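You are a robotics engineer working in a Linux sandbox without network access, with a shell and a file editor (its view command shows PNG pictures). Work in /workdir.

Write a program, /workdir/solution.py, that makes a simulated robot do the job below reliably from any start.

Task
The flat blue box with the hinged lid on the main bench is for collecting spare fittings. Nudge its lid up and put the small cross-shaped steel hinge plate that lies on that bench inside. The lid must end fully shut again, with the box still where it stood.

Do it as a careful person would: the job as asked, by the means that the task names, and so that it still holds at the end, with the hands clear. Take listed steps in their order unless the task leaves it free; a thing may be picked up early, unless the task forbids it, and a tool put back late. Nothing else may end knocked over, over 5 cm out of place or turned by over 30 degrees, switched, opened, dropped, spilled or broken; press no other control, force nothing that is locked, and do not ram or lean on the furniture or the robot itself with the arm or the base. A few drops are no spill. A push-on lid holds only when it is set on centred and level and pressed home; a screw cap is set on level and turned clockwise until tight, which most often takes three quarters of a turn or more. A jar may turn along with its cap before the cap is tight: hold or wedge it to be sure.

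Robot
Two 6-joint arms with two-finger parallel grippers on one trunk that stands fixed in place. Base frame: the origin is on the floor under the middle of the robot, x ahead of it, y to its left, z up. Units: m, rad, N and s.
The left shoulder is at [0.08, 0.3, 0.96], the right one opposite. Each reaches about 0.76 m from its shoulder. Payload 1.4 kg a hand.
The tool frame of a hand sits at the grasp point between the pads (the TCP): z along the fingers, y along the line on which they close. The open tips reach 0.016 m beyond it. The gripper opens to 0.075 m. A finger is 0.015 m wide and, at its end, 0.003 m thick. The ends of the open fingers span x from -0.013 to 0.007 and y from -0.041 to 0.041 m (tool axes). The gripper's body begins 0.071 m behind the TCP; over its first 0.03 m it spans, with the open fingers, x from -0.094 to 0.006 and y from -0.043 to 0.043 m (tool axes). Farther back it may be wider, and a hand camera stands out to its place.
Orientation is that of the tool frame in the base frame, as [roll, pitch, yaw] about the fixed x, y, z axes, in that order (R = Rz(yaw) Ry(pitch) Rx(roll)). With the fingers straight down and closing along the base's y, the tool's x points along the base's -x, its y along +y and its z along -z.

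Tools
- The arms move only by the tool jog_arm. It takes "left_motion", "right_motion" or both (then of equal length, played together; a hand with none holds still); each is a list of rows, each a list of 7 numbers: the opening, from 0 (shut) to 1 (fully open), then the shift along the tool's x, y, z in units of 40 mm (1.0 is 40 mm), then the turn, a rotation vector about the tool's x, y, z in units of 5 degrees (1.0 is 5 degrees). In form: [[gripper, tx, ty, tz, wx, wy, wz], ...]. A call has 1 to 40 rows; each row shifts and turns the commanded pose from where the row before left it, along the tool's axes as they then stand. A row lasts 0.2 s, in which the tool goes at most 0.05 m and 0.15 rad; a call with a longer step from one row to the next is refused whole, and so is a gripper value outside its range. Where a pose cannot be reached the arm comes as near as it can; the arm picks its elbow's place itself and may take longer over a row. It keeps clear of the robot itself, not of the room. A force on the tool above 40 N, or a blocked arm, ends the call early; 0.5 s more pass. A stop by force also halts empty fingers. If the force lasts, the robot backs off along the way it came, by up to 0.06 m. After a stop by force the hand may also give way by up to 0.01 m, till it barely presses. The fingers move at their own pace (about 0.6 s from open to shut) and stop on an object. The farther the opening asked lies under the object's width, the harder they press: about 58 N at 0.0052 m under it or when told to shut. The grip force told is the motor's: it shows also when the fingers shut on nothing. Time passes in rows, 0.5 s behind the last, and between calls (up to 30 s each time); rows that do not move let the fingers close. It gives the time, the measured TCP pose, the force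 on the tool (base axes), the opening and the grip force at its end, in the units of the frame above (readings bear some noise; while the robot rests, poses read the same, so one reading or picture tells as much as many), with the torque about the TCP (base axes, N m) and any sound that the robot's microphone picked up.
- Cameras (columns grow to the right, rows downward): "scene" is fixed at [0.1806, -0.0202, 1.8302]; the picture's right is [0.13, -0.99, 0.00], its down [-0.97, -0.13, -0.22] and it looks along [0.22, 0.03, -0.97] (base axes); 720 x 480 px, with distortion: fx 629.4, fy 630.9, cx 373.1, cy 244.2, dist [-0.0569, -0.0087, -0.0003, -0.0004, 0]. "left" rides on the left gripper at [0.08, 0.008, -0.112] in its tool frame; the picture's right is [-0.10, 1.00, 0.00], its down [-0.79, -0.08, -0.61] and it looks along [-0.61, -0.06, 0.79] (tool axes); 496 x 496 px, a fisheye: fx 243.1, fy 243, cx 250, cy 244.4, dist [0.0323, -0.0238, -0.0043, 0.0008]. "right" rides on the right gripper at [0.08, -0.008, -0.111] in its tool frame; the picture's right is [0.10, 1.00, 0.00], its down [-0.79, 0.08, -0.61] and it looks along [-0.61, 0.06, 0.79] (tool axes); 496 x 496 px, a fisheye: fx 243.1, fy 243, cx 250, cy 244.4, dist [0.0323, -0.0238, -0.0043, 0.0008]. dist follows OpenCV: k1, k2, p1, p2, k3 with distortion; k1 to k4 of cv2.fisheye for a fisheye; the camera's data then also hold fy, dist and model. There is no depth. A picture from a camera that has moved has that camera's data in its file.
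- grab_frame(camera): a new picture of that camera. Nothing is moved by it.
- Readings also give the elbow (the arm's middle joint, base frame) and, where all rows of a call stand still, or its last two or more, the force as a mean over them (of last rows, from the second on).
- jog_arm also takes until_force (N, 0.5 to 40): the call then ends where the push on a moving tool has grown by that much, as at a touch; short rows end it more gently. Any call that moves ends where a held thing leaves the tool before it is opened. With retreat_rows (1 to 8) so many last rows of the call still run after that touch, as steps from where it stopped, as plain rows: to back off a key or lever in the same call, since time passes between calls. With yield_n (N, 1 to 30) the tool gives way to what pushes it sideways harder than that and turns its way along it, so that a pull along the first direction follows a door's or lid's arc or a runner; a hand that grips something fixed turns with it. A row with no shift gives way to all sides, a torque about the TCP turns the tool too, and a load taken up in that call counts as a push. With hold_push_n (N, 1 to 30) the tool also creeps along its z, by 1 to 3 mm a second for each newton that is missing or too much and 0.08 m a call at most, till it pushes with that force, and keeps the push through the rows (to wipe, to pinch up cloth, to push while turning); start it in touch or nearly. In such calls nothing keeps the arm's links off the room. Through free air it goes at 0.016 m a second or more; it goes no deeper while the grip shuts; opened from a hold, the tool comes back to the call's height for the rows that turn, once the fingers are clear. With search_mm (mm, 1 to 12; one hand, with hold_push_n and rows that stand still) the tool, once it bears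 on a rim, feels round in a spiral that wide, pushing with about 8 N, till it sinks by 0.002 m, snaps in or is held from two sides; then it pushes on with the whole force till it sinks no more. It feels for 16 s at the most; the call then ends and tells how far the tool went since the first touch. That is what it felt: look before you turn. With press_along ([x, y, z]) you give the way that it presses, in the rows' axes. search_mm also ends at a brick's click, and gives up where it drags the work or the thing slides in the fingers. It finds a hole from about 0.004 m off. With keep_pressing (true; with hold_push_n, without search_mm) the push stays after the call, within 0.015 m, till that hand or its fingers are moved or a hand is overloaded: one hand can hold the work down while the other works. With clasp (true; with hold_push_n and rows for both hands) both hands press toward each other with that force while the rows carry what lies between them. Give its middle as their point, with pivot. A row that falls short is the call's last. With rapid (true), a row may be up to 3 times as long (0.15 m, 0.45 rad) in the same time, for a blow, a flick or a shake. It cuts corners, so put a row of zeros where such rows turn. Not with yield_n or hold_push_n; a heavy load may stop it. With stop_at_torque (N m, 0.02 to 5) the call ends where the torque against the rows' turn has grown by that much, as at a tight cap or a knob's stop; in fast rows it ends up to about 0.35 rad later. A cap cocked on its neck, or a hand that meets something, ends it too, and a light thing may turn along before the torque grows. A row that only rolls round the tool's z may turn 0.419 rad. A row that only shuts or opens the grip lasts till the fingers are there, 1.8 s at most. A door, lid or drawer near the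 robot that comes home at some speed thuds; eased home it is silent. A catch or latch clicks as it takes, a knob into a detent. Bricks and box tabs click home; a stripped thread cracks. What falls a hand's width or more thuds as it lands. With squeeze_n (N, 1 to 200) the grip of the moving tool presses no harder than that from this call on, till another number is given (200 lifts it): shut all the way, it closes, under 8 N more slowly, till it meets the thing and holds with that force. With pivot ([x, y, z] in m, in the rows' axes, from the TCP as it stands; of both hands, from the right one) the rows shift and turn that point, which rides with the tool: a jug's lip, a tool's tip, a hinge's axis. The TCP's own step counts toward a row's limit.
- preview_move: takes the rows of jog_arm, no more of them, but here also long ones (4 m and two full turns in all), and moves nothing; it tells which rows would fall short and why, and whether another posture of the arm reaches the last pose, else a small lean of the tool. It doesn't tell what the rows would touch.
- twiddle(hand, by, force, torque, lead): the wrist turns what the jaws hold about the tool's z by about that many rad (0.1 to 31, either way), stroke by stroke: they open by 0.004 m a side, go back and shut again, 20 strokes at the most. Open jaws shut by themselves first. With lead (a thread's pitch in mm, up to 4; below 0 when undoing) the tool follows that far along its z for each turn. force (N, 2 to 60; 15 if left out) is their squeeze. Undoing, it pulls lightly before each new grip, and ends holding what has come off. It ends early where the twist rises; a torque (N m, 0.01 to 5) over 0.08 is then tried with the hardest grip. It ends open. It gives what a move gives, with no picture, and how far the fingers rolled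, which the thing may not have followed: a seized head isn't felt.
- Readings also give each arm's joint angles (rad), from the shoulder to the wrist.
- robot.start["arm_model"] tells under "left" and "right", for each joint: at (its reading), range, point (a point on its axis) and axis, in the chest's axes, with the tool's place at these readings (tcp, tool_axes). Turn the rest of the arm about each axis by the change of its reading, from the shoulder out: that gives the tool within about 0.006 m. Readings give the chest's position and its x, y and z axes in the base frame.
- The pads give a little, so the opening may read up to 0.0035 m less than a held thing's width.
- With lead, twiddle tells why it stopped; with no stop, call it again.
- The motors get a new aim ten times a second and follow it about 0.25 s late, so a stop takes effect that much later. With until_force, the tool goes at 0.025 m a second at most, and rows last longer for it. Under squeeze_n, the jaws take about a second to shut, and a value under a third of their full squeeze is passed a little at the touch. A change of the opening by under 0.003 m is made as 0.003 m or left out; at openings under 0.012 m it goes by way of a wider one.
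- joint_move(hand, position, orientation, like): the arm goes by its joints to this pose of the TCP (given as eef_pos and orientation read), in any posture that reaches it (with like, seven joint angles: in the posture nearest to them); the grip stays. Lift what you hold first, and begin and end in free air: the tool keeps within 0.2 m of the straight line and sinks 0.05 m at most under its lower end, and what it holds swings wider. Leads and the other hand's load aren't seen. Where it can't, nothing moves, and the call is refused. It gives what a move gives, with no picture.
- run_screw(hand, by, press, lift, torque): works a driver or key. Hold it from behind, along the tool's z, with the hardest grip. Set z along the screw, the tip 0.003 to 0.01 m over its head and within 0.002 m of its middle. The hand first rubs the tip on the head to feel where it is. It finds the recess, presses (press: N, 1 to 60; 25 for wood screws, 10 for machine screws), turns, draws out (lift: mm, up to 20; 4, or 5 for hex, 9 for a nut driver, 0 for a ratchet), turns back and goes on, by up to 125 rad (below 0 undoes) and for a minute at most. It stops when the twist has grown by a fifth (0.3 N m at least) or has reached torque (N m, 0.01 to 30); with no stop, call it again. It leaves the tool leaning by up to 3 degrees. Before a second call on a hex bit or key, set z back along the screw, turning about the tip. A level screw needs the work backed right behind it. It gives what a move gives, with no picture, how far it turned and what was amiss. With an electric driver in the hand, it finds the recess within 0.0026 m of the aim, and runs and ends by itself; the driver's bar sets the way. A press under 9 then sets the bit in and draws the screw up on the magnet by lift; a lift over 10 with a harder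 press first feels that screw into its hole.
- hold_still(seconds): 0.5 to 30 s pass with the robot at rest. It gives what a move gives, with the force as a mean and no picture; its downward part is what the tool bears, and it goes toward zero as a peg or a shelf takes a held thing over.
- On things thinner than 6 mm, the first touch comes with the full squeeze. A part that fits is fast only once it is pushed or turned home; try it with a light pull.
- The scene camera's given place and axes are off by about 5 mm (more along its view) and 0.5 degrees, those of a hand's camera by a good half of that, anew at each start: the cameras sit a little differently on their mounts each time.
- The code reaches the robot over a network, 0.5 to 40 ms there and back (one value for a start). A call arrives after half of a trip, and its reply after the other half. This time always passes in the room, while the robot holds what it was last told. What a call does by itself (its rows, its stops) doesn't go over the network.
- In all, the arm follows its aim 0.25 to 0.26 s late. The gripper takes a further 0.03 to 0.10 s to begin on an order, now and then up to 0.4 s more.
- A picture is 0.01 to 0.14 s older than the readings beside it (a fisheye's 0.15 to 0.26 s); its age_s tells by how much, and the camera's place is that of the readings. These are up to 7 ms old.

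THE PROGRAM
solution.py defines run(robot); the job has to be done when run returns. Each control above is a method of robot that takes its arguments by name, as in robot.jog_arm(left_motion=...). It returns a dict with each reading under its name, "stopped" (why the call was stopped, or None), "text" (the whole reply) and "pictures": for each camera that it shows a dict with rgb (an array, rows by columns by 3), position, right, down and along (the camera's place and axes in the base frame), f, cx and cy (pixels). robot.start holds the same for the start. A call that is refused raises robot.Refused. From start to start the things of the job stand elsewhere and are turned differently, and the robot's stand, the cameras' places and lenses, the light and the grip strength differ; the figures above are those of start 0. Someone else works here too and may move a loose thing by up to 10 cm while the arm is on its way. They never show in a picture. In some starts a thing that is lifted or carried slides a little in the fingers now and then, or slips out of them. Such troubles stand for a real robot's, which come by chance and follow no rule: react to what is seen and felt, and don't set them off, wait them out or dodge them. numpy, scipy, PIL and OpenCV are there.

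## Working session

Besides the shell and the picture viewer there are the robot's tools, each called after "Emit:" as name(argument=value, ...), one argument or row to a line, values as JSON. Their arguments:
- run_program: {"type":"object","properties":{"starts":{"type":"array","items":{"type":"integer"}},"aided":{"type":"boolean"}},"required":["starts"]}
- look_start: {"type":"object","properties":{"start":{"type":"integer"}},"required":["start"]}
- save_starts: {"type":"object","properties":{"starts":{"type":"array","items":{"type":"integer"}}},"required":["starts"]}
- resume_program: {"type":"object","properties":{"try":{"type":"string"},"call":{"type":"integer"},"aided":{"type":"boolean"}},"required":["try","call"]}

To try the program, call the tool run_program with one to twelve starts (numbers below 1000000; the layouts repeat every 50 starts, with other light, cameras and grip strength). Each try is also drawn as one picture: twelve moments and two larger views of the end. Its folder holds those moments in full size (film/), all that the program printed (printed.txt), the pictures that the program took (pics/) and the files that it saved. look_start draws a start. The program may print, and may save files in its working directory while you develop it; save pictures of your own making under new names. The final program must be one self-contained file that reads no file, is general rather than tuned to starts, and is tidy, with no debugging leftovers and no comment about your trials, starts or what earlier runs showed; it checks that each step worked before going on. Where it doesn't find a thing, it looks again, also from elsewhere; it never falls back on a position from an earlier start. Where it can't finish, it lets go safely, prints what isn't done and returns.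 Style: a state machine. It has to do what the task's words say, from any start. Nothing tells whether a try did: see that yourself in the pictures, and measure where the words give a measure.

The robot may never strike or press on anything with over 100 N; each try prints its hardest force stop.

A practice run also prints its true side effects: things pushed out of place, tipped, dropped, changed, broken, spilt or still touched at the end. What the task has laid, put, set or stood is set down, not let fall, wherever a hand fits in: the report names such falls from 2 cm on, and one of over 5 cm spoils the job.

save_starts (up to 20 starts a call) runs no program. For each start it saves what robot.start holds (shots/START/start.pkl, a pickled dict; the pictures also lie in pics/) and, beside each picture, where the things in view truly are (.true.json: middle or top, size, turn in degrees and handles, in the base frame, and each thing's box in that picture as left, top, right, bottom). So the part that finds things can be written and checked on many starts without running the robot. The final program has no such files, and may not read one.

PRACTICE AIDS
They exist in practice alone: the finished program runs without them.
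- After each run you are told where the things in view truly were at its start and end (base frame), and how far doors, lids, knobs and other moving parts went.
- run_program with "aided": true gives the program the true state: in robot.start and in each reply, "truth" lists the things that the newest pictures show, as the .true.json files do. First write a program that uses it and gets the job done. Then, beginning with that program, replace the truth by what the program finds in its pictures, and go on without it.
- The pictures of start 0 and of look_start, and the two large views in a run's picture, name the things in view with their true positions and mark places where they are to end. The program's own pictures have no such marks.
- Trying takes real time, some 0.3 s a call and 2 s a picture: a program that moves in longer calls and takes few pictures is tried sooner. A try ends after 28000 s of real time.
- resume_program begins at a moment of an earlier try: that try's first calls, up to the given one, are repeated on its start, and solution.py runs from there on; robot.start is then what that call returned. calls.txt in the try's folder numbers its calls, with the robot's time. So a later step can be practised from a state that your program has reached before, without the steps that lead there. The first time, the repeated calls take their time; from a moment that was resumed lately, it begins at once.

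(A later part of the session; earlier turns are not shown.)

```bash
cd /workdir && md5sum solution.py dev/cand_098.py && wc -l solution.py && ls runs | tail -15 && grep -n -i -E "truth|open\(|pickle|imwrite|start [0-9]|trial|debug" solution.py | head
```

```text
59931192b5ace7035edb34b0efeda91b  solution.py
59931192b5ace7035edb34b0efeda91b  dev/cand_098.py
1810 solution.py
097_start4033
097_start4039
097_start4045
098_start5002
098_start5015
098_start5017
098_start5022
098_start5026
098_start5030
098_start5031
098_start5034
098_start5038
098_start5041
098_start5047
098_start5049
```

View /workdir/runs/098_start5034/pics/249_left.png

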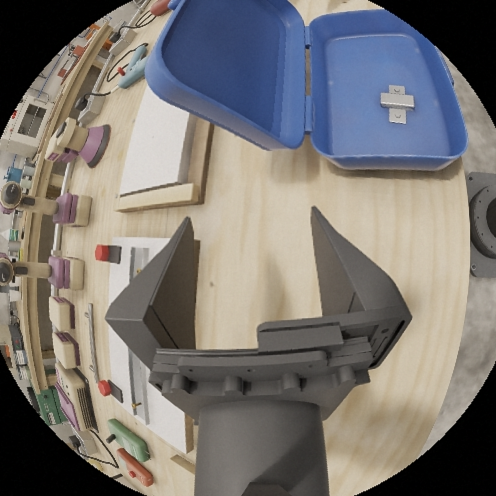

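Emit:
run_program(
  starts=[6001,6004,6006,6011,6013,6019,6023,6027,6029,6035,6042,6046],
  aided=false,
)

```text
start 6001: the program ran to its end; ended at 498 s after 404 calls; force stops 0; side effects: none; picture: runs/099_start6001/film.png
truly, at the start (base frame, m): hinge plate middle [0.478, 0.19, 0.884], turned -152.0 degrees; lunch box middle [0.536, -0.148, 0.901], turned -34.0 degrees; lunch box lid middle [0.535, -0.15, 0.947], turned to -0.0 degrees (shut 0.0, open 105.0); round knob middle [0.635, -0.401, 0.892], turned 90.0 degrees; freshly glued block middle [0.51, 0.59, 0.905], turned -88.0 degrees; freshly glued block middle [0.57, 0.59, 0.905], turned -90.0 degrees; dark pine sample middle [0.675, 0.54, 0.89], turned -87.0 degrees; pale pine sample middle [0.75, 0.53, 0.89], turned -90.0 degrees; filled trim board middle [0.8, -0.45, 0.889], turned -88.0 degrees; middle runner screw middle [0.84, 0.25, 0.91], slid to 0.0 (shut 0.0, open 0.014); left runner screw middle [0.84, 0.36, 0.91], slid to 0.0 (shut 0.0, open 0.014)
truly, at the end (base frame, m): lunch box top [0.539, -0.151, 0.884], turned -32.0 degrees; freshly glued block middle [0.51, 0.59, 0.905], turned -88.0 degrees; freshly glued block middle [0.57, 0.59, 0.905], turned -90.0 degrees; vice handle middle [0.395, 0.8, 0.875], turned to -0.0 degrees (shut 0.0, open 1440.0); round knob middle [0.635, -0.401, 0.892], turned 90.0 degrees; vice jaw middle [0.491, 0.8, 0.959], slid to -0.0 (shut 0.0, open 0.024); lunch box lid middle [0.538, -0.153, 0.947], turned to -0.0 degrees (shut 0.0, open 105.0); dark pine sample middle [0.675, 0.54, 0.89], turned -87.0 degrees; lunch box middle [0.539, -0.151, 0.902], turned -32.0 degrees
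truly, parts that move: lunch box lid turns from 0 (shut) to 105 (open) degrees: -0 at the start, -0 to 105 on the way, -0 at the end; middle runner screw slides from 0 (shut) to 14 (open) mm: 0 at the start, 0 to 0 on the way, 0 at the end; left runner screw slides from 0 (shut) to 14 (open) mm: 0 at the start, 0 to 0 on the way, 0 at the end; right runner screw slides from 0 (shut) to 14 (open) mm: 14 at the start, 14 to 14 on the way, 14 at the end; vice handle turns from 0 (shut) to 1440 (open) degrees: -0 at the start, -0 to -0 on the way, -0 at the end; vice jaw slides from 0 (shut) to 24 (open) mm: -0 at the start, -0 to -0 on the way, -0 at the end
pick_plate: the plate is no longer where it was
Done: the plate is in the box, which is shut and stands where it stood.

start 6004: the program ran to its end; ended at 478 s after 403 calls; force stops 0; side effects: none; picture: runs/099_start6004/film.png
truly, at the start (base frame, m): hinge plate middle [0.432, 0.174, 0.884], turned -63.0 degrees; lunch box top [0.453, -0.053, 0.884], turned -162.0 degrees; round knob middle [0.535, -0.245, 0.892], turned 90.0 degrees; lunch box middle [0.453, -0.053, 0.901], turned -162.0 degrees; lunch box lid middle [0.452, -0.05, 0.947], turned to -0.0 degrees (shut 0.0, open 105.0); freshly glued block middle [0.41, 0.64, 0.905], turned -88.0 degrees; freshly glued block middle [0.47, 0.64, 0.905], turned -90.0 degrees; dark pine sample middle [0.575, 0.59, 0.89], turned -87.0 degrees; filled trim board middle [0.7, -0.4, 0.889], turned -88.0 degrees; pale pine sample middle [0.65, 0.58, 0.89], turned -90.0 degrees; right runner screw middle [0.74, 0.19, 0.896], slid to 0.014 (shut 0.0, open 0.014); left runner screw middle [0.74, 0.41, 0.91], slid to 0.0 (shut 0.0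, open 0.014)
truly, at the end (base frame, m): freshly glued block middle [0.41, 0.64, 0.905], turned -88.0 degrees; freshly glued block middle [0.47, 0.64, 0.905], turned -90.0 degrees; dark pine sample middle [0.575, 0.59, 0.89], turned -87.0 degrees; round knob middle [0.535, -0.245, 0.892], turned 90.0 degrees; freshly filled sample board middle [0.45, -0.78, 0.889], turned -93.0 degrees; mitred return piece middle [0.67, -0.6, 0.889], turned -90.0 degrees; filled trim board middle [0.7, -0.4, 0.889], turned -88.0 degrees; mitred return piece middle [0.67, -0.675, 0.889], turned -85.0 degrees
truly, parts that move: lunch box lid turns from 0 (shut) to 105 (open) degrees: -0 at the start, -0 to 105 on the way, -0 at the end; right runner screw slides from 0 (shut) to 14 (open) mm: 14 at the start, 14 to 14 on the way, 14 at the end; left runner screw slides from 0 (shut) to 14 (open) mm: 0 at the start, 0 to 0 on the way, 0 at the end; vice handle turns from 0 (shut) to 1440 (open) degrees: -0 at the start, -0 to -0 on the way, -0 at the end; middle runner screw slides from 0 (shut) to 14 (open) mm: 0 at the start, 0 to 0 on the way, 0 at the end; moisture meter switch turns from -25 (shut) to 25 (open) degrees: -25 at the start, -25 to -25 on the way, -25 at the end; cordless drill chuck turns from 0 (shut) to 360 (open) degrees: 0 at the start, 0 to 0 on the way, 0 at the end; vice jaw slides from 0 (shut) to 24 (open) mm: -0 at the start, -0 to -0 on the way, -0 at the end
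pick_plate: the plate is no longer where it was
Done: the plate is in the box, which is shut and stands where it stood.

start 6006: the program ran to its end; ended at 463 s after 366 calls; force stops 0; side effects: none; picture: runs/099_start6006/film.png
truly, at the start (base frame, m): hinge plate middle [0.534, 0.243, 0.884], turned -143.0 degrees; round knob middle [0.535, -0.27, 0.892], turned 90.0 degrees; lunch box middle [0.466, -0.038, 0.901], turned 86.0 degrees; lunch box lid middle [0.469, -0.038, 0.947], turned to -0.0 degrees (shut 0.0, open 105.0); filled trim board middle [0.7, -0.35, 0.889], turned -88.0 degrees; freshly glued block middle [0.41, 0.69, 0.905], turned -88.0 degrees; freshly glued block middle [0.47, 0.69, 0.905], turned -90.0 degrees; dark pine sample middle [0.575, 0.64, 0.89], turned -87.0 degrees; mitred return piece middle [0.67, -0.55, 0.889], turned -90.0 degrees; middle runner screw middle [0.74, 0.35, 0.91], slid to 0.0 (shut 0.0, open 0.014); right runner screw middle [0.74, 0.24, 0.896], slid to 0.014 (shut 0.0, open 0.014); freshly filled sample board middle [0.45, -0.73, 0.889], turned -93.0 degrees
truly, at the end (base frame, m): hinge plate middle [0.475, -0.07, 0.888], turned -1.0 degrees; round knob middle [0.535, -0.27, 0.892], turned 90.0 degrees; freshly filled sample board middle [0.45, -0.73, 0.889], turned -93.0 degrees; dark pine sample middle [0.575, 0.64, 0.89], turned -87.0 degrees; mitred return piece middle [0.67, -0.55, 0.889], turned -90.0 degrees; pale pine sample middle [0.65, 0.63, 0.89], turned -90.0 degrees; mitred return piece middle [0.67, -0.625, 0.889], turned -85.0 degrees
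truly, parts that move: lunch box lid turns from 0 (shut) to 105 (open) degrees: -0 at the start, -0 to 105 on the way, -0 at the end; middle runner screw slides from 0 (shut) to 14 (open) mm: 0 at the start, 0 to 0 on the way, 0 at the end; right runner screw slides from 0 (shut) to 14 (open) mm: 14 at the start, 14 to 14 on the way, 14 at the end; left runner screw slides from 0 (shut) to 14 (open) mm: 0 at the start, 0 to 0 on the way, 0 at the end; glue gun trigger slides from 0 (shut) to 9 (open) mm: -0 at the start, -0 to -0 on the way, -0 at the end; glue gun switch turns from -25 (shut) to 25 (open) degrees: -25 at the start, -25 to -25 on the way, -25 at the end; cordless drill chuck turns from 0 (shut) to 360 (open) degrees: 0 at the start, 0 to 0 on the way, 0 at the end; cordless screwdriver chuck turns from 0 (shut) to 360 (open) degrees: -0 at the start, -0 to -0 on the way, -0 at the end
Done: the plate is in the box, which is shut and stands where it stood.

start 6011: the program ran to its end; ended at 511 s after 441 calls; force stops 0; side effects: none; picture: runs/099_start6011/film.png
truly, at the start (base frame, m): hinge plate middle [0.472, 0.109, 0.884], turned 5.0 degrees; lunch box top [0.526, -0.052, 0.884], turned -133.0 degrees; round knob middle [0.592, -0.35, 0.892], turned 90.0 degrees; lunch box middle [0.526, -0.052, 0.901], turned -133.0 degrees; lunch box lid middle [0.524, -0.05, 0.947], turned to -0.0 degrees (shut 0.0, open 105.0); filled trim board middle [0.7, -0.35, 0.889], turned -88.0 degrees; freshly glued block middle [0.41, 0.69, 0.905], turned -88.0 degrees; freshly glued block middle [0.47, 0.69, 0.905], turned -90.0 degrees; dark pine sample middle [0.575, 0.64, 0.89], turned -87.0 degrees; mitred return piece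 middle [0.67, -0.55, 0.889], turned -90.0 degrees; middle runner screw middle [0.74, 0.35, 0.91], slid to 0.0 (shut 0.0, open 0.014); right runner screw middle [0.74, 0.24, 0.896], slid to 0.014 (shut 0.0, open 0.014)
truly, at the end (base frame, m): lunch box top [0.536, -0.052, 0.884], turned -137.0 degrees; freshly glued block middle [0.41, 0.69, 0.905], turned -88.0 degrees; freshly glued block middle [0.47, 0.69, 0.905], turned -90.0 degrees; freshly filled sample board middle [0.45, -0.73, 0.889], turned -93.0 degrees; dark pine sample middle [0.575, 0.64, 0.89], turned -87.0 degrees; round knob middle [0.592, -0.35, 0.892], turned 90.0 degrees; mitred return piece middle [0.67, -0.55, 0.889], turned -90.0 degrees; mitred return piece middle [0.67, -0.625, 0.889], turned -85.0 degrees; filled trim board middle [0.7, -0.35, 0.889], turned -88.0 degrees
truly, parts that move: lunch box lid turns from 0 (shut) to 105 (open) degrees: -0 at the start, -0 to 105 on the way, -0 at the end; middle runner screw slides from 0 (shut) to 14 (open) mm: 0 at the start, 0 to 0 on the way, 0 at the end; right runner screw slides from 0 (shut) to 14 (open) mm: 14 at the start, 14 to 14 on the way, 14 at the end; left runner screw slides from 0 (shut) to 14 (open) mm: 0 at the start, 0 to 0 on the way, 0 at the end; vice jaw slides from 0 (shut) to 24 (open) mm: -0 at the start, -0 to -0 on the way, -0 at the end; vice handle turns from 0 (shut) to 1440 (open) degrees: -0 at the start, -0 to -0 on the way, -0 at the end; cordless drill chuck turns from 0 (shut) to 360 (open) degrees: 0 at the start, 0 to 0 on the way, 0 at the end; glue gun trigger slides from 0 (shut) to 9 (open) mm: -0 at the start, -0 to -0 on the way, -0 at the end
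Done: the plate is in the box, which is shut and stands where it stood.

start 6013: the program ran to its end; ended at 410 s after 329 calls; force stops 0; side effects: none; picture: runs/099_start6013/film.png
truly, at the start (base frame, m): hinge plate middle [0.504, 0.07, 0.884], turned -40.0 degrees; lunch box top [0.467, -0.135, 0.884], turned -114.0 degrees; lunch box middle [0.467, -0.135, 0.901], turned -114.0 degrees; lunch box lid middle [0.465, -0.134, 0.947], turned to -0.0 degrees (shut 0.0, open 105.0); freshly glued block middle [0.46, 0.59, 0.905], turned -88.0 degrees; round knob middle [0.585, -0.514, 0.892], turned 90.0 degrees; freshly glued block middle [0.52, 0.59, 0.905], turned -90.0 degrees; dark pine sample middle [0.625, 0.54, 0.89], turned -87.0 degrees
truly, at the end (base frame, m): freshly glued block middle [0.46, 0.59, 0.905], turned -88.0 degrees; freshly glued block middle [0.52, 0.59, 0.905], turned -90.0 degrees; round knob middle [0.585, -0.514, 0.892], turned 90.0 degrees; dark pine sample middle [0.625, 0.54, 0.89], turned -87.0 degrees; lunch box lid middle [0.465, -0.134, 0.947], turned to -0.0 degrees (shut 0.0, open 105.0); lunch box middle [0.468, -0.135, 0.902], turned -114.0 degrees; pale pine sample middle [0.7, 0.53, 0.89], turned -90.0 degrees; freshly filled sample board middle [0.5, -0.83, 0.889], turned -93.0 degrees
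truly, parts that move: lunch box lid turns from 0 (shut) to 105 (open) degrees: -0 at the start, -0 to 105 on the way, -0 at the end; middle runner screw slides from 0 (shut) to 14 (open) mm: 0 at the start, 0 to 0 on the way, 0 at the end; right runner screw slides from 0 (shut) to 14 (open) mm: 14 at the start, 14 to 14 on the way, 14 at the end; left runner screw slides from 0 (shut) to 14 (open) mm: 0 at the start, 0 to 0 on the way, 0 at the end; vice handle turns from 0 (shut) to 1440 (open) degrees: -0 at the start, -0 to -0 on the way, -0 at the end; vice jaw slides from 0 (shut) to 24 (open) mm: -0 at the start, -0 to -0 on the way, -0 at the end; cordless drill chuck turns from 0 (shut) to 360 (open) degrees: 0 at the start, 0 to 0 on the way, 0 at the end; cordless screwdriver chuck turns from 0 (shut) to 360 (open) degrees: -0 at the start, -0 to -0 on the way, -0 at the end
Done: the plate is in the box, which is shut and stands where it stood.

start 6019: the program ran to its end; ended at 480 s after 380 calls; force stops 1, the hardest at 40 N; side effects: none; picture: runs/099_start6019/film.png
truly, at the start (base frame, m): hinge plate middle [0.506, 0.206, 0.884], turned -151.0 degrees; lunch box middle [0.485, -0.156, 0.901], turned 156.0 degrees; lunch box lid middle [0.486, -0.154, 0.947], turned to -0.0 degrees (shut 0.0, open 105.0); round knob middle [0.634, -0.35, 0.892], turned 90.0 degrees; freshly glued block middle [0.46, 0.69, 0.905], turned -88.0 degrees; freshly glued block middle [0.52, 0.69, 0.905], turned -90.0 degrees; filled trim board middle [0.75, -0.35, 0.889], turned -88.0 degrees
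truly, at the end (base frame, m): lunch box top [0.491, -0.153, 0.884], turned 157.0 degrees; freshly glued block middle [0.46, 0.69, 0.905], turned -88.0 degrees; freshly glued block middle [0.52, 0.69, 0.905], turned -90.0 degrees; freshly filled sample board middle [0.5, -0.73, 0.889], turned -93.0 degrees; round knob middle [0.634, -0.35, 0.892], turned 90.0 degrees; lunch box lid middle [0.492, -0.15, 0.947], turned to -0.0 degrees (shut 0.0, open 105.0); dark pine sample middle [0.625, 0.64, 0.89], turned -87.0 degrees; lunch box middle [0.491, -0.153, 0.902], turned 157.0 degrees
truly, parts that move: lunch box lid turns from 0 (shut) to 105 (open) degrees: -0 at the start, -0 to 105 on the way, -0 at the end; glue gun trigger slides from 0 (shut) to 9 (open) mm: -0 at the start, -0 to -0 on the way, -0 at the end; right runner screw slides from 0 (shut) to 14 (open) mm: 14 at the start, 14 to 14 on the way, 14 at the end; vice handle turns from 0 (shut) to 1440 (open) degrees: -0 at the start, -0 to -0 on the way, -0 at the end; middle runner screw slides from 0 (shut) to 14 (open) mm: 0 at the start, 0 to 0 on the way, 0 at the end; left runner screw slides from 0 (shut) to 14 (open) mm: 0 at the start, 0 to 0 on the way, 0 at the end; cordless drill chuck turns from 0 (shut) to 360 (open) degrees: 0 at the start, 0 to 0 on the way, 0 at the end; glue gun switch turns from -25 (shut) to 25 (open) degrees: -25 at the start, -25 to -25 on the way, -25 at the end
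Done: the plate is in the box, which is shut and stands where it stood.

start 6023: the program ran to its end; ended at 442 s after 355 calls; force stops 0; side effects: none; picture: runs/099_start6023/film.png
truly, at the start (base frame, m): hinge plate middle [0.598, 0.279, 0.884], turned 71.0 degrees; lunch box top [0.393, -0.054, 0.884], turned 91.0 degrees; lunch box middle [0.393, -0.054, 0.901], turned 91.0 degrees; round knob middle [0.535, -0.173, 0.892], turned 90.0 degrees; lunch box lid middle [0.396, -0.054, 0.947], turned to -0.0 degrees (shut 0.0, open 105.0); filled trim board middle [0.7, -0.35, 0.889], turned -88.0 degrees; freshly glued block middle [0.41, 0.69, 0.905], turned -88.0 degrees; freshly glued block middle [0.47, 0.69, 0.905], turned -90.0 degrees; dark pine sample middle [0.575, 0.64, 0.89], turned -87.0 degrees; middle runner screw middle [0.74, 0.35, 0.91], slid to 0.0 (shut 0.0, open 0.014); right runner screw middle [0.74, 0.24, 0.896], slid to 0.014 (shut 0.0, open 0.014); mitred return piece middle [0.67, -0.55, 0.889], turned -90.0 degrees
truly, at the end (base frame, m): lunch box top [0.396, -0.057, 0.884], turned 92.0 degrees; freshly glued block middle [0.41, 0.69, 0.905], turned -88.0 degrees; freshly glued block middle [0.47, 0.69, 0.905], turned -90.0 degrees; freshly filled sample board middle [0.45, -0.73, 0.889], turned -93.0 degrees; dark pine sample middle [0.575, 0.64, 0.89], turned -87.0 degrees; round knob middle [0.535, -0.173, 0.892], turned 90.0 degrees; pale pine sample middle [0.65, 0.63, 0.89], turned -90.0 degrees; mitred return piece middle [0.67, -0.625, 0.889], turned -85.0 degrees; lunch box lid middle [0.399, -0.057, 0.947], turned to -0.0 degrees (shut 0.0, open 105.0)
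truly, parts that move: lunch box lid turns from 0 (shut) to 105 (open) degrees: -0 at the start, -0 to 105 on the way, -0 at the end; middle runner screw slides from 0 (shut) to 14 (open) mm: 0 at the start, 0 to 0 on the way, 0 at the end; right runner screw slides from 0 (shut) to 14 (open) mm: 14 at the start, 14 to 14 on the way, 14 at the end; glue gun switch turns from -25 (shut) to 25 (open) degrees: -25 at the start, -25 to -25 on the way, -25 at the end; glue gun trigger slides from 0 (shut) to 9 (open) mm: -0 at the start, -0 to -0 on the way, -0 at the end; left runner screw slides from 0 (shut) to 14 (open) mm: 0 at the start, 0 to 0 on the way, 0 at the end; cordless drill chuck turns from 0 (shut) to 360 (open) degrees: 0 at the start, 0 to 0 on the way, 0 at the end; cordless screwdriver chuck turns from 0 (shut) to 360 (open) degrees: -0 at the start, -0 to -0 on the way, -0 at the end
Done: the plate is in the box, which is shut and stands where it stood.

start 6027: the program ran to its end; ended at 473 s after 373 calls; force stops 0; side effects: none; picture: runs/099_start6027/film.png
truly, at the start (base frame, m): hinge plate middle [0.633, 0.252, 0.884], turned 104.0 degrees; lunch box top [0.498, 0.038, 0.884], turned 166.0 degrees; round knob middle [0.585, -0.193, 0.892], turned 90.0 degrees; lunch box middle [0.498, 0.038, 0.901], turned 166.0 degrees; lunch box lid middle [0.499, 0.041, 0.947], turned to -0.0 degrees (shut 0.0, open 105.0); freshly glued block middle [0.46, 0.69, 0.905], turned -88.0 degrees; freshly glued block middle [0.52, 0.69, 0.905], turned -90.0 degrees; filled trim board middle [0.75, -0.35, 0.889], turned -88.0 degrees
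truly, at the end (base frame, m): freshly glued block middle [0.46, 0.69, 0.905], turned -88.0 degrees; freshly glued block middle [0.52, 0.69, 0.905], turned -90.0 degrees; freshly filled sample board middle [0.5, -0.73, 0.889], turned -93.0 degrees; dark pine sample middle [0.625, 0.64, 0.89], turned -87.0 degrees; round knob middle [0.585, -0.193, 0.892], turned 90.0 degrees; mitred return piece middle [0.72, -0.55, 0.889], turned -90.0 degrees; pale pine sample middle [0.7, 0.63, 0.89], turned -90.0 degrees; vice jaw middle [0.441, 0.9, 0.959], slid to -0.0 (shut 0.0, open 0.024); vice handle middle [0.345, 0.9, 0.875], turned to -0.0 degrees (shut 0.0, open 1440.0)
truly, parts that move: lunch box lid turns from 0 (shut) to 105 (open) degrees: -0 at the start, -0 to 105 on the way, -0 at the end; right runner screw slides from 0 (shut) to 14 (open) mm: 14 at the start, 14 to 14 on the way, 14 at the end; middle runner screw slides from 0 (shut) to 14 (open) mm: 0 at the start, 0 to 0 on the way, 0 at the end; left runner screw slides from 0 (shut) to 14 (open) mm: 0 at the start, 0 to 0 on the way, 0 at the end; cordless screwdriver chuck turns from 0 (shut) to 360 (open) degrees: -0 at the start, -0 to -0 on the way, -0 at the end; cordless drill chuck turns from 0 (shut) to 360 (open) degrees: 0 at the start, 0 to 0 on the way, 0 at the end; vice handle turns from 0 (shut) to 1440 (open) degrees: -0 at the start, -0 to -0 on the way, -0 at the end; vice jaw slides from 0 (shut) to 24 (open) mm: -0 at the start, -0 to -0 on the way, -0 at the end
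Done: the plate is in the box, which is shut and stands where it stood.

start 6029: the program ran to its end; ended at 407 s after 347 calls; force stops 0; side effects: none; picture: runs/099_start6029/film.png
truly, at the start (base frame, m): hinge plate middle [0.491, 0.208, 0.884], turned -50.0 degrees; lunch box middle [0.501, -0.152, 0.901], turned -38.0 degrees; lunch box lid middle [0.499, -0.154, 0.947], turned to -0.0 degrees (shut 0.0, open 105.0); round knob middle [0.585, -0.315, 0.892], turned 90.0 degrees; freshly glued block middle [0.46, 0.64, 0.905], turned -88.0 degrees; freshly glued block middle [0.52, 0.64, 0.905], turned -90.0 degrees; dark pine sample middle [0.625, 0.59, 0.89], turned -87.0 degrees
truly, at the end (base frame, m): lunch box top [0.502, -0.157, 0.884], turned -38.0 degrees; round knob middle [0.585, -0.315, 0.892], turned 90.0 degrees; dark pine sample middle [0.625, 0.59, 0.89], turned -87.0 degrees; freshly filled sample board middle [0.5, -0.78, 0.889], turned -93.0 degrees; lunch box lid middle [0.501, -0.159, 0.947], turned to -0.0 degrees (shut 0.0, open 105.0); lunch box middle [0.502, -0.157, 0.902], turned -38.0 degrees; pale pine sample middle [0.7, 0.58, 0.89], turned -90.0 degrees
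truly, parts that move: lunch box lid turns from 0 (shut) to 105 (open) degrees: -0 at the start, -0 to 105 on the way, -0 at the end; right runner screw slides from 0 (shut) to 14 (open) mm: 14 at the start, 14 to 14 on the way, 14 at the end; middle runner screw slides from 0 (shut) to 14 (open) mm: 0 at the start, 0 to 0 on the way, 0 at the end; left runner screw slides from 0 (shut) to 14 (open) mm: 0 at the start, 0 to 0 on the way, 0 at the end; vice handle turns from 0 (shut) to 1440 (open) degrees: -0 at the start, -0 to -0 on the way, -0 at the end; vice jaw slides from 0 (shut) to 24 (open) mm: -0 at the start, -0 to -0 on the way, -0 at the end; cordless drill chuck turns from 0 (shut) to 360 (open) degrees: 0 at the start, 0 to 0 on the way, 0 at the end; glue gun switch turns from -25 (shut) to 25 (open) degrees: -25 at the start, -25 to -25 on the way, -25 at the end
Done: the plate is in the box, which is shut and stands where it stood.

start 6035: the program ran to its end; ended at 350 s after 284 calls; force stops 0; side effects: none; picture: runs/099_start6035/film.png
truly, at the start (base frame, m): hinge plate middle [0.567, 0.191, 0.884], turned -149.0 degrees; round knob middle [0.635, -0.395, 0.892], turned 90.0 degrees; freshly glued block middle [0.51, 0.59, 0.905], turned -88.0 degrees; lunch box middle [0.562, -0.021, 0.901], turned -108.0 degrees; lunch box lid middle [0.559, -0.02, 0.947], turned to -0.0 degrees (shut 0.0, open 105.0); freshly glued block middle [0.57, 0.59, 0.905], turned -90.0 degrees; dark pine sample middle [0.675, 0.54, 0.89], turned -87.0 degrees; pale pine sample middle [0.75, 0.53, 0.89], turned -90.0 degrees; filled trim board middle [0.8, -0.45, 0.889], turned -88.0 degrees
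truly, at the end (base frame, m): round knob middle [0.635, -0.395, 0.892], turned 90.0 degrees
truly, parts that move: lunch box lid turns from 0 (shut) to 105 (open) degrees: -0 at the start, -0 to 105 on the way, -0 at the end; right runner screw slides from 0 (shut) to 14 (open) mm: 14 at the start, 14 to 14 on the way, 14 at the end; middle runner screw slides from 0 (shut) to 14 (open) mm: 0 at the start, 0 to 0 on the way, 0 at the end; left runner screw slides from 0 (shut) to 14 (open) mm: 0 at the start, 0 to 0 on the way, 0 at the end; vice handle turns from 0 (shut) to 1440 (open) degrees: -0 at the start, -0 to -0 on the way, -0 at the end; vice jaw slides from 0 (shut) to 24 (open) mm: -0 at the start, -0 to -0 on the way, -0 at the end; cordless drill chuck turns from 0 (shut) to 360 (open) degrees: 0 at the start, 0 to 0 on the way, 0 at the end; cordless screwdriver chuck turns from 0 (shut) to 360 (open) degrees: -0 at the start, -0 to -0 on the way, -0 at the end
Done: the plate is in the box, which is shut and stands where it stood.

start 6042: the program ran to its end; ended at 559 s after 460 calls; force stops 0; side effects: none; picture: runs/099_start6042/film.png
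truly, at the start (base frame, m): hinge plate middle [0.506, 0.138, 0.884], turned -122.0 degrees; lunch box middle [0.492, -0.136, 0.901], turned 95.0 degrees; lunch box lid middle [0.495, -0.136, 0.947], turned to -0.0 degrees (shut 0.0, open 105.0); round knob middle [0.585, -0.292, 0.892], turned 90.0 degrees; freshly glued block middle [0.46, 0.59, 0.905], turned -88.0 degrees; freshly glued block middle [0.52, 0.59, 0.905], turned -90.0 degrees; dark pine sample middle [0.625, 0.54, 0.89], turned -87.0 degrees
truly, at the end (base frame, m): freshly glued block middle [0.46, 0.59, 0.905], turned -88.0 degrees; freshly glued block middle [0.52, 0.59, 0.905], turned -90.0 degrees; vice jaw middle [0.441, 0.8, 0.959], slid to -0.0 (shut 0.0, open 0.024); dark pine sample middle [0.625, 0.54, 0.89], turned -87.0 degrees; round knob middle [0.585, -0.292, 0.892], turned 90.0 degrees; lunch box lid middle [0.497, -0.136, 0.947], turned to -0.0 degrees (shut 0.0, open 105.0); freshly filled sample board middle [0.5, -0.83, 0.889], turned -93.0 degrees; lunch box middle [0.494, -0.136, 0.902], turned 96.0 degrees; pale pine sample middle [0.7, 0.53, 0.89], turned -90.0 degrees
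truly, parts that move: lunch box lid turns from 0 (shut) to 105 (open) degrees: -0 at the start, -0 to 105 on the way, -0 at the end; vice handle turns from 0 (shut) to 1440 (open) degrees: -0 at the start, -0 to -0 on the way, -0 at the end; vice jaw slides from 0 (shut) to 24 (open) mm: -0 at the start, -0 to -0 on the way, -0 at the end; middle runner screw slides from 0 (shut) to 14 (open) mm: 0 at the start, 0 to 0 on the way, 0 at the end; right runner screw slides from 0 (shut) to 14 (open) mm: 14 at the start, 14 to 14 on the way, 14 at the end; left runner screw slides from 0 (shut) to 14 (open) mm: 0 at the start, 0 to 0 on the way, 0 at the end; cordless drill chuck turns from 0 (shut) to 360 (open) degrees: 0 at the start, 0 to 0 on the way, 0 at the end; cordless screwdriver chuck turns from 0 (shut) to 360 (open) degrees: -0 at the start, -0 to -0 on the way, -0 at the end
pick_plate: the plate is no longer where it was
Done: the plate is in the box, which is shut and stands where it stood.

start 6046: the program ran to its end; ended at 596 s after 477 calls; force stops 1, the hardest at 40 N; side effects: none; picture: runs/099_start6046/film.png
truly, at the start (base frame, m): hinge plate middle [0.436, 0.164, 0.884], turned 19.0 degrees; lunch box top [0.48, -0.047, 0.884], turned 131.0 degrees; round knob middle [0.585, -0.224, 0.892], turned 90.0 degrees; lunch box middle [0.48, -0.047, 0.901], turned 131.0 degrees; lunch box lid middle [0.482, -0.045, 0.947], turned to -0.0 degrees (shut 0.0, open 105.0); freshly glued block middle [0.46, 0.64, 0.905], turned -88.0 degrees; freshly glued block middle [0.52, 0.64, 0.905], turned -90.0 degrees; dark pine sample middle [0.625, 0.59, 0.89], turned -87.0 degrees
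truly, at the end (base frame, m): dark pine sample middle [0.625, 0.59, 0.89], turned -87.0 degrees; round knob middle [0.585, -0.224, 0.892], turned 90.0 degrees; freshly filled sample board middle [0.5, -0.78, 0.889], turned -93.0 degrees; pale pine sample middle [0.7, 0.58, 0.89], turned -90.0 degrees
truly, parts that move: lunch box lid turns from 0 (shut) to 105 (open) degrees: -0 at the start, -0 to 105 on the way, -0 at the end; right runner screw slides from 0 (shut) to 14 (open) mm: 14 at the start, 14 to 14 on the way, 14 at the end; middle runner screw slides from 0 (shut) to 14 (open) mm: 0 at the start, 0 to 0 on the way, 0 at the end; left runner screw slides from 0 (shut) to 14 (open) mm: 0 at the start, 0 to 0 on the way, 0 at the end; vice handle turns from 0 (shut) to 1440 (open) degrees: -0 at the start, -0 to -0 on the way, -0 at the end; vice jaw slides from 0 (shut) to 24 (open) mm: -0 at the start, -0 to -0 on the way, -0 at the end; cordless drill chuck turns from 0 (shut) to 360 (open) degrees: 0 at the start, 0 to 0 on the way, 0 at the end; cordless screwdriver chuck turns from 0 (shut) to 360 (open) degrees: -0 at the start, -0 to -0 on the way, -0 at the end
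pick_plate: the plate is no longer where it was
put_plate: a hand was stopped (stopped in row 1 (left hand): the held thing left the tool; the commanded pose is now the measured one)
Done: the plate is in the box, which is shut and stands where it stood.
```

```bash
cd /workdir && python dev/ver.py 099 ; python dev/audit.py 099 2>&1 | tail -40; cat runs/099_start6046/printed.txt; grep -n -i -E "stopped|left the tool" runs/099_start6046/calls.txt | head -20; ls runs/099_start6046 runs/099_start6046/film
```

```text
6001 shift 4.4 mm, turn 1.4 deg open view 297
6004 shift 3.8 mm, turn -1.5 deg open view 324
6006 shift 3.2 mm, turn 0.1 deg open view 242
6011 shift 9.6 mm, turn -4.1 deg open view 310
6013 shift 0.7 mm, turn 0.4 deg open view 244
6019 shift 6.6 mm, turn 1.5 deg open view 276
6023 shift 4.4 mm, turn 0.6 deg open view 243
6027 shift 6.0 mm, turn -2.1 deg open view 272
6029 shift 5.0 mm, turn 0.4 deg open view 279
6035 shift 3.9 mm, turn 0.0 deg open view 199
6042 shift 2.2 mm, turn 1.4 deg open view 339
6046 shift 3.7 mm, turn 0.7 deg open view 353
6001 0/0 0/0 145/4 6/55 5/4 2/0 O1/0 O0/0 L3/0 1/0 12/56 157/1 7/3 4/2 | plate (492 196) (503 125) (560 290) | JM 0
6004 0/0 65/0 7/35 5/37 2/0 O5/0 O0/0 O11/2 L2/0 0/0 13/37 4/39 59/0 | plate (429 172) (471 304) (516 218) | JM 0
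6006 40/2 6/55 4/58 5/62 2/0 O5/1 O2/1 L1/1 1/0 18/56 1/58 6/57 51/2 3/2 | plate (543 243) | JM 0
6011 0/0 56/3 3/46 1/1 O6/0 O0/0 L2/0 2/1 6/41 47/8 7/1 2/1 2/1 | plate (456 113) (528 234) | JM 0
6013 0/0 134/2 4/24 3/0 O7/0 O0/0 L2/0 1/0 8/25 133/3 4/3 | plate (501 71) (530 233) | JM 0
6019 148/1 0/0 8/57 6/56 4/1 O1/0 O0/0 L1/0 1/0 12/55 4/55 148/1 10/0 | plate (509 217) (537 246) | JM 2
6023 98/2 11/59 4/56 7/61 4/1 O10/1 O0/0 L3/0 1/0 18/58 3/58 7/58 94/0 | plate (602 282) | JM 0
6027 0/0 44/0 10/51 7/56 2/2 O4/1 O0/0 L1/0 1/0 19/52 3/55 45/2 4/4 | plate (624 246) (519 232) | JM 0
6029 0/0 154/2 12/54 2/0 O2/1 O0/0 L2/0 1/0 14/55 159/2 | plate (488 211) (474 310) | JM 0
6035 54/1 3/18 1/0 O1/1 O0/0 L3/0 1/0 7/16 55/3 3/1 | plate (564 190) | JM 0
6042 0/0 0/0 142/1 7/61 3/52 4/61 2/0 O4/0 O0/0 L3/1 1/0 11/61 5/60 2/52 143/1 10/0 | plate (508 143) (548 64) (536 240) | JM 0
6046 0/0 49/2 2/50 5/44 5/44 3/1 O9/1 O0/0 O0/0 O0/0 L2/0 1/0 4/47 6/50 1/42 47/1 5/0 | plate (450 165) (479 311) (477 240) | JM 4
pick_plate: the plate is no longer where it was
put_plate: a hand was stopped (stopped in row 1 (left hand): the held thing left the tool; the commanded pose is now the measured one)
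Done: the plate is in the box, which is shut and stands where it stood.
runs/099_start6046:
calls.txt
film
film.png
pics
printed.txt
solution.py

runs/099_start6046/film:
00_0s.png
01_33s.png
02_76s.png
03_107s.png
04_148s.png
05_214s.png
06_275s.png
07_390s.png
08_452s.png
09_484s.png
10_543s.png
11_596s.png
```

View /workdir/runs/099_start6046/film.png

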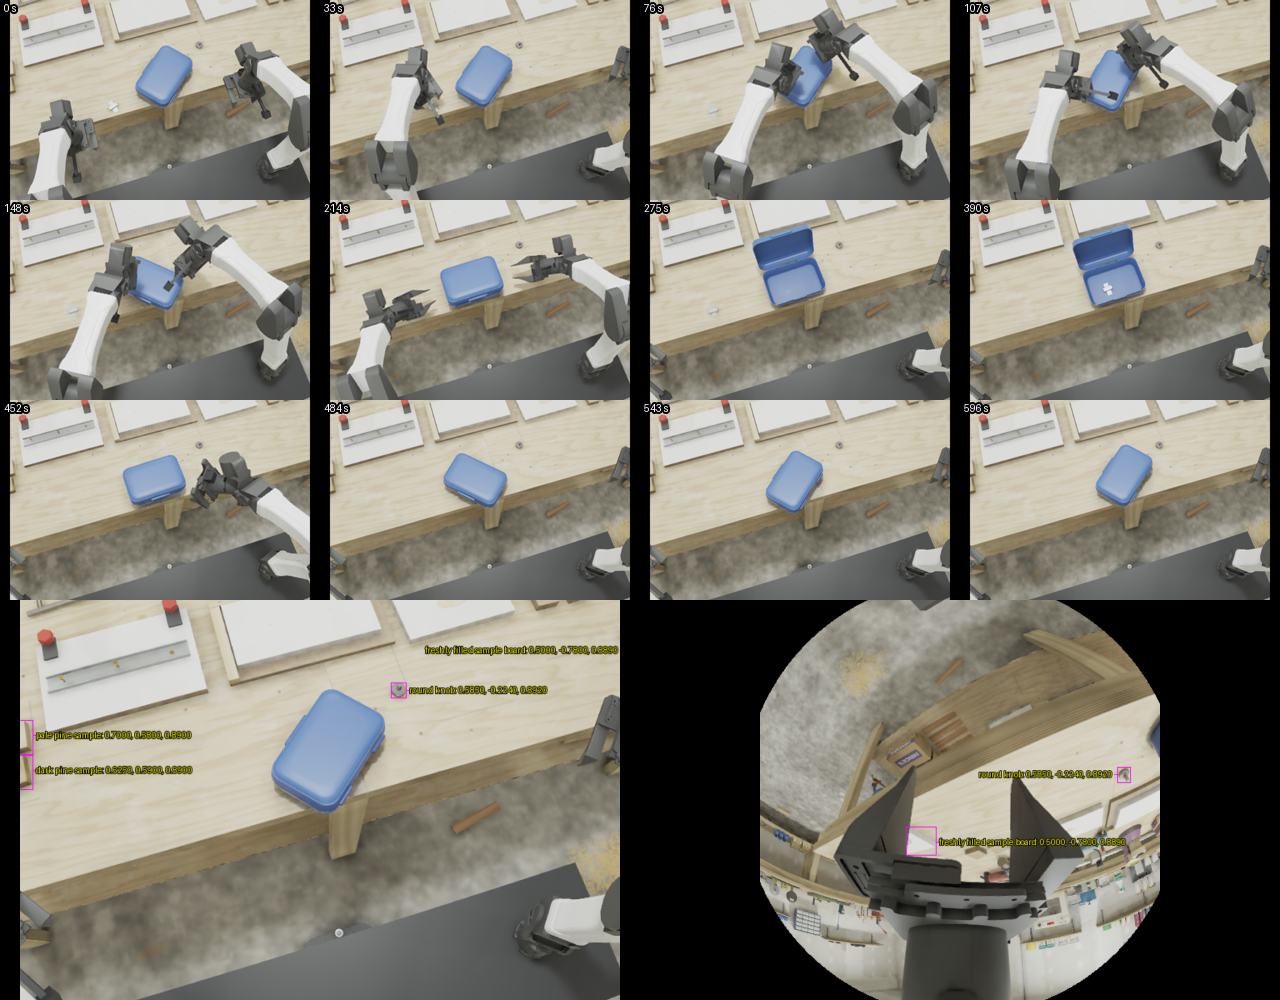

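View /tmp/ver.png

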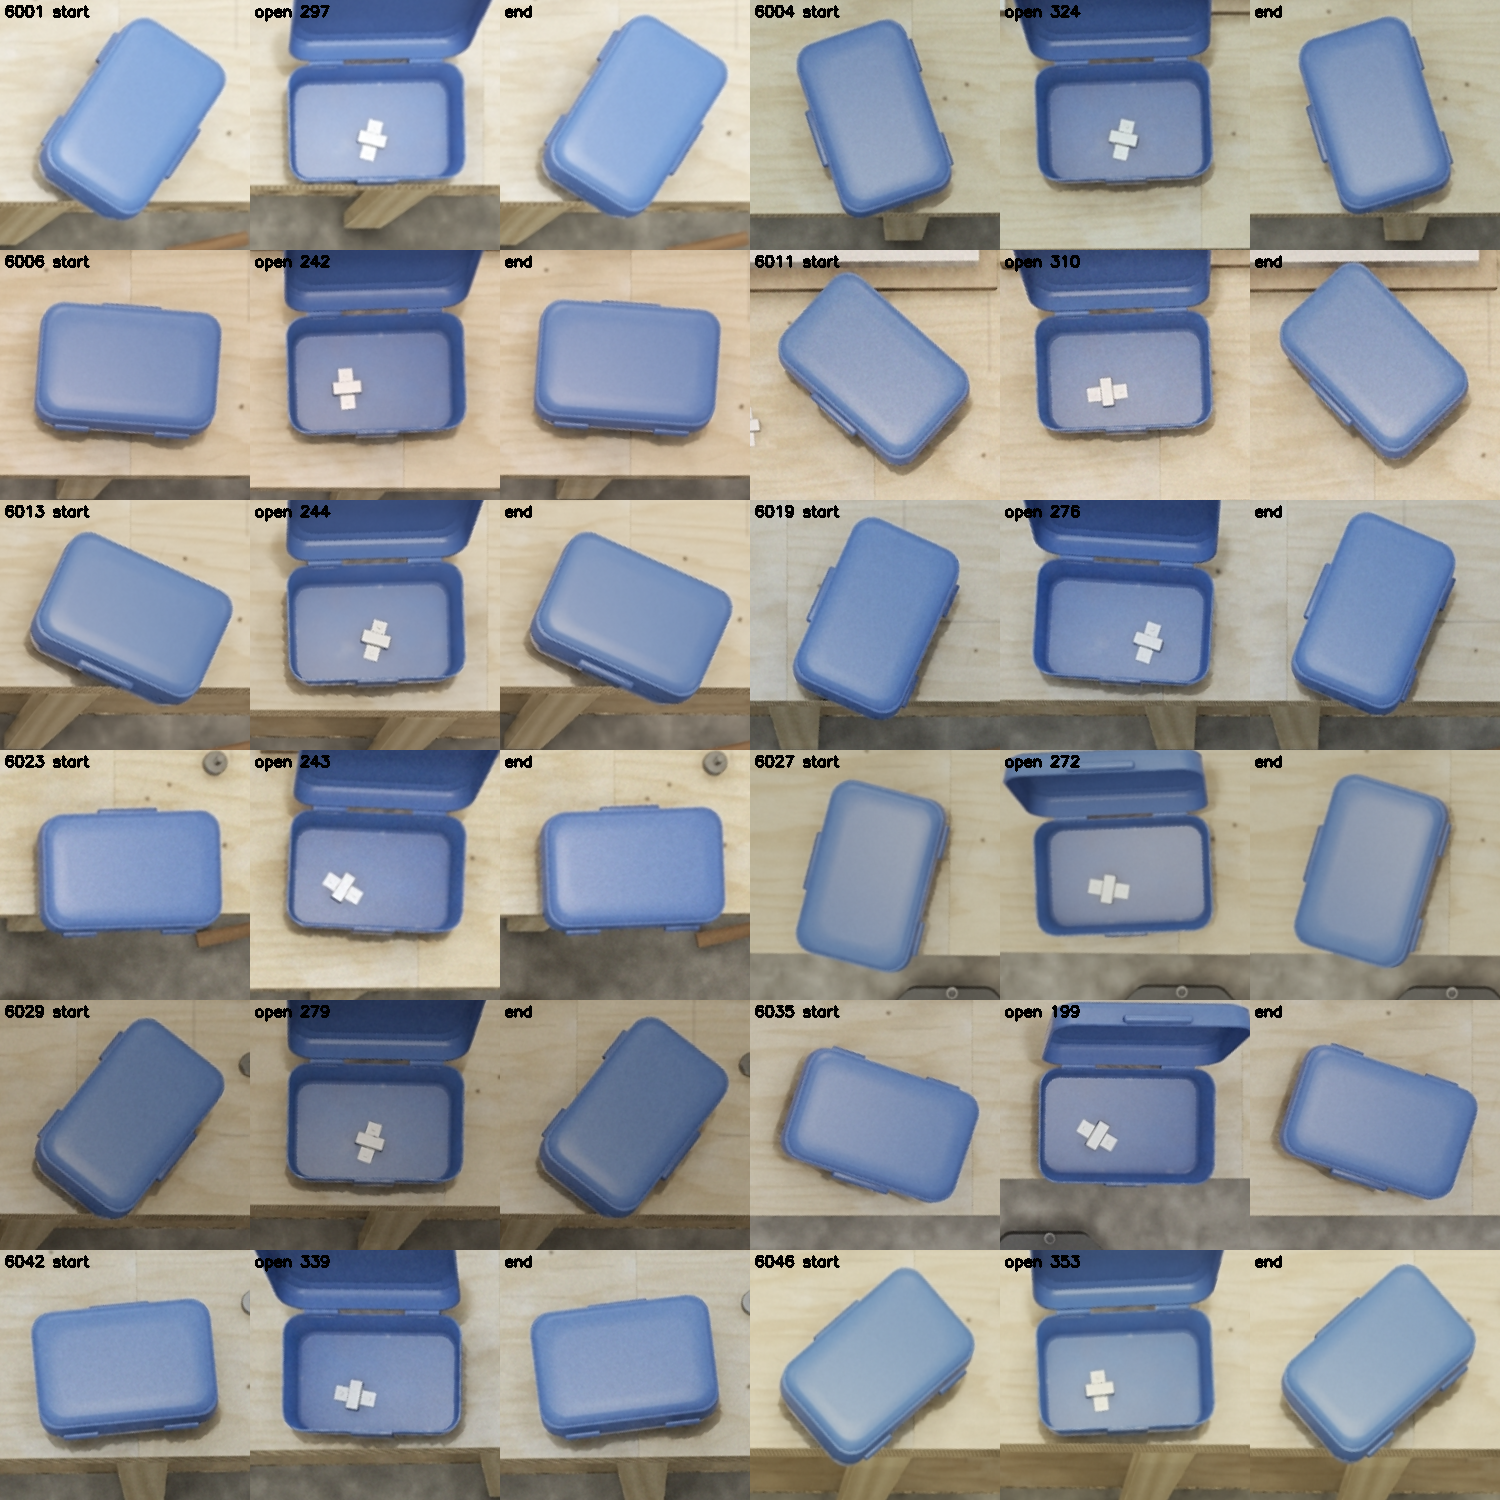

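```bash
cd /workdir && sed -n 295,356p runs/099_start6046/calls.txt | cut -c1-170; ls runs/099_start6046/pics | grep png | awk -F_ '$1>=295 && $1<=356' | tr '\n' ' '; cat dev/ver.py | head -50
```

```text
295 365.8 s hold_still
296 365.9 s grab_frame
297 367.4 s jog_arm
298 368.6 s hold_still
299 368.6 s grab_frame
300 370.1 s jog_arm
301 371.3 s hold_still
302 371.4 s grab_frame
303 372.6 s jog_arm
304 373.9 s hold_still
305 373.9 s grab_frame
306 375.4 s jog_arm
307 376.1 s jog_arm
308 377.1 s jog_arm
309 378.2 s jog_arm
310 378.9 s jog_arm
311 380.3 s jog_arm
312 382.1 s jog_arm
313 383.3 s jog_arm
314 385.0 s jog_arm
315 389.6 s jog_arm
316 389.6 s grab_frame
317 395.1 s jog_arm
318 396.4 s hold_still
319 396.4 s grab_frame
320 396.6 s grab_frame
321 398.2 s jog_arm
322 399.0 s jog_arm
323 399.7 s jog_arm
324 401.0 s hold_still
325 401.0 s grab_frame
326 401.2 s grab_frame
327 402.2 s jog_arm
328 403.0 s jog_arm
329 403.7 s jog_arm
330 404.4 s jog_arm
331 405.6 s jog_arm
332 406.3 s jog_arm
333 407.2 s jog_arm
334 408.0 s jog_arm
335 410.1 s jog_arm
336 411.1 s jog_arm
337 412.1 s jog_arm
338 412.8 s jog_arm
339 413.8 s jog_arm
340 414.5 s jog_arm
341 415.4 s jog_arm
342 416.4 s jog_arm
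343 417.3 s jog_arm
344 418.2 s jog_arm
345 418.9 s jog_arm
346 420.1 s jog_arm
347 421.2 s jog_arm
348 421.9 s jog_arm
349 425.7 s jog_arm
350 426.5 s joint_move
351 426.5 s grab_frame
352 430.9 s jog_arm
353 432.1 s hold_still
354 432.2 s grab_frame
355 432.4 s grab_frame
356 433.9 s jog_arm
296_left.png 300_left.png 314_left.png 332_left.png 335_left.png 338_left.png 341_left.png 353_scene.png 356_left.png """python dev/ver.py RUNPREFIX: start / last open view / end of each try, and the box's shift"""
import sys,json,glob
exec(open('/workdir/solution.py').read().split('def run(robot)')[0])
def cam(f):
    d=json.load(open(f[:-3]+'json'));d['rgb']=cv2.imread(f)[...,::-1].copy();return Camera(d)
def crop(c,p,t):
    im=PlanView(c,BENCH+.03,p.centre[:2]-.15,p.centre[:2]+.15,.0012).rgb[::-1,::-1,::-1][:250,:250].copy();cv2.putText(im,t,(4,16),0,.5,(0,0,0),2);return im
rows=[]
for d in sorted(glob.glob('/workdir/runs/%s*'%sys.argv[1])):
    F=sorted(glob.glob(d+'/pics/*_scene.png'));a,z=cam(F[1]),cam(F[-1]);p=find_box(a,None,False).place();q=find_box(z,p,False).place()
    spot=Place(max(find_bench_edge(a,p)+.062,.48),0,np.pi/2);op=None
    for f in F[::-1]:
        c=cam(f);fit=find_box(c,spot,True)
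        if fit and fit.lid_angle>1: op=(c,fit.place(),f[-13:-10]);break
    n=d.split('start')[-1];print(n,'shift %.1f mm, turn %.1f deg'%(p.distance(q)*1e3,np.degrees(p.turn_to(q))),'open view',op and op[2])
    rows.append(np.hstack([crop(a,p,n+' start'),crop(op[0],op[1],'open '+op[2]),crop(z,p,'end')]))
rows+=[0*rows[0]]*(len(rows)%2);cv2.imwrite('/tmp/ver.png',np.vstack([np.hstack(rows[i:i+2]) for i in range(0,len(rows),2)]))
```

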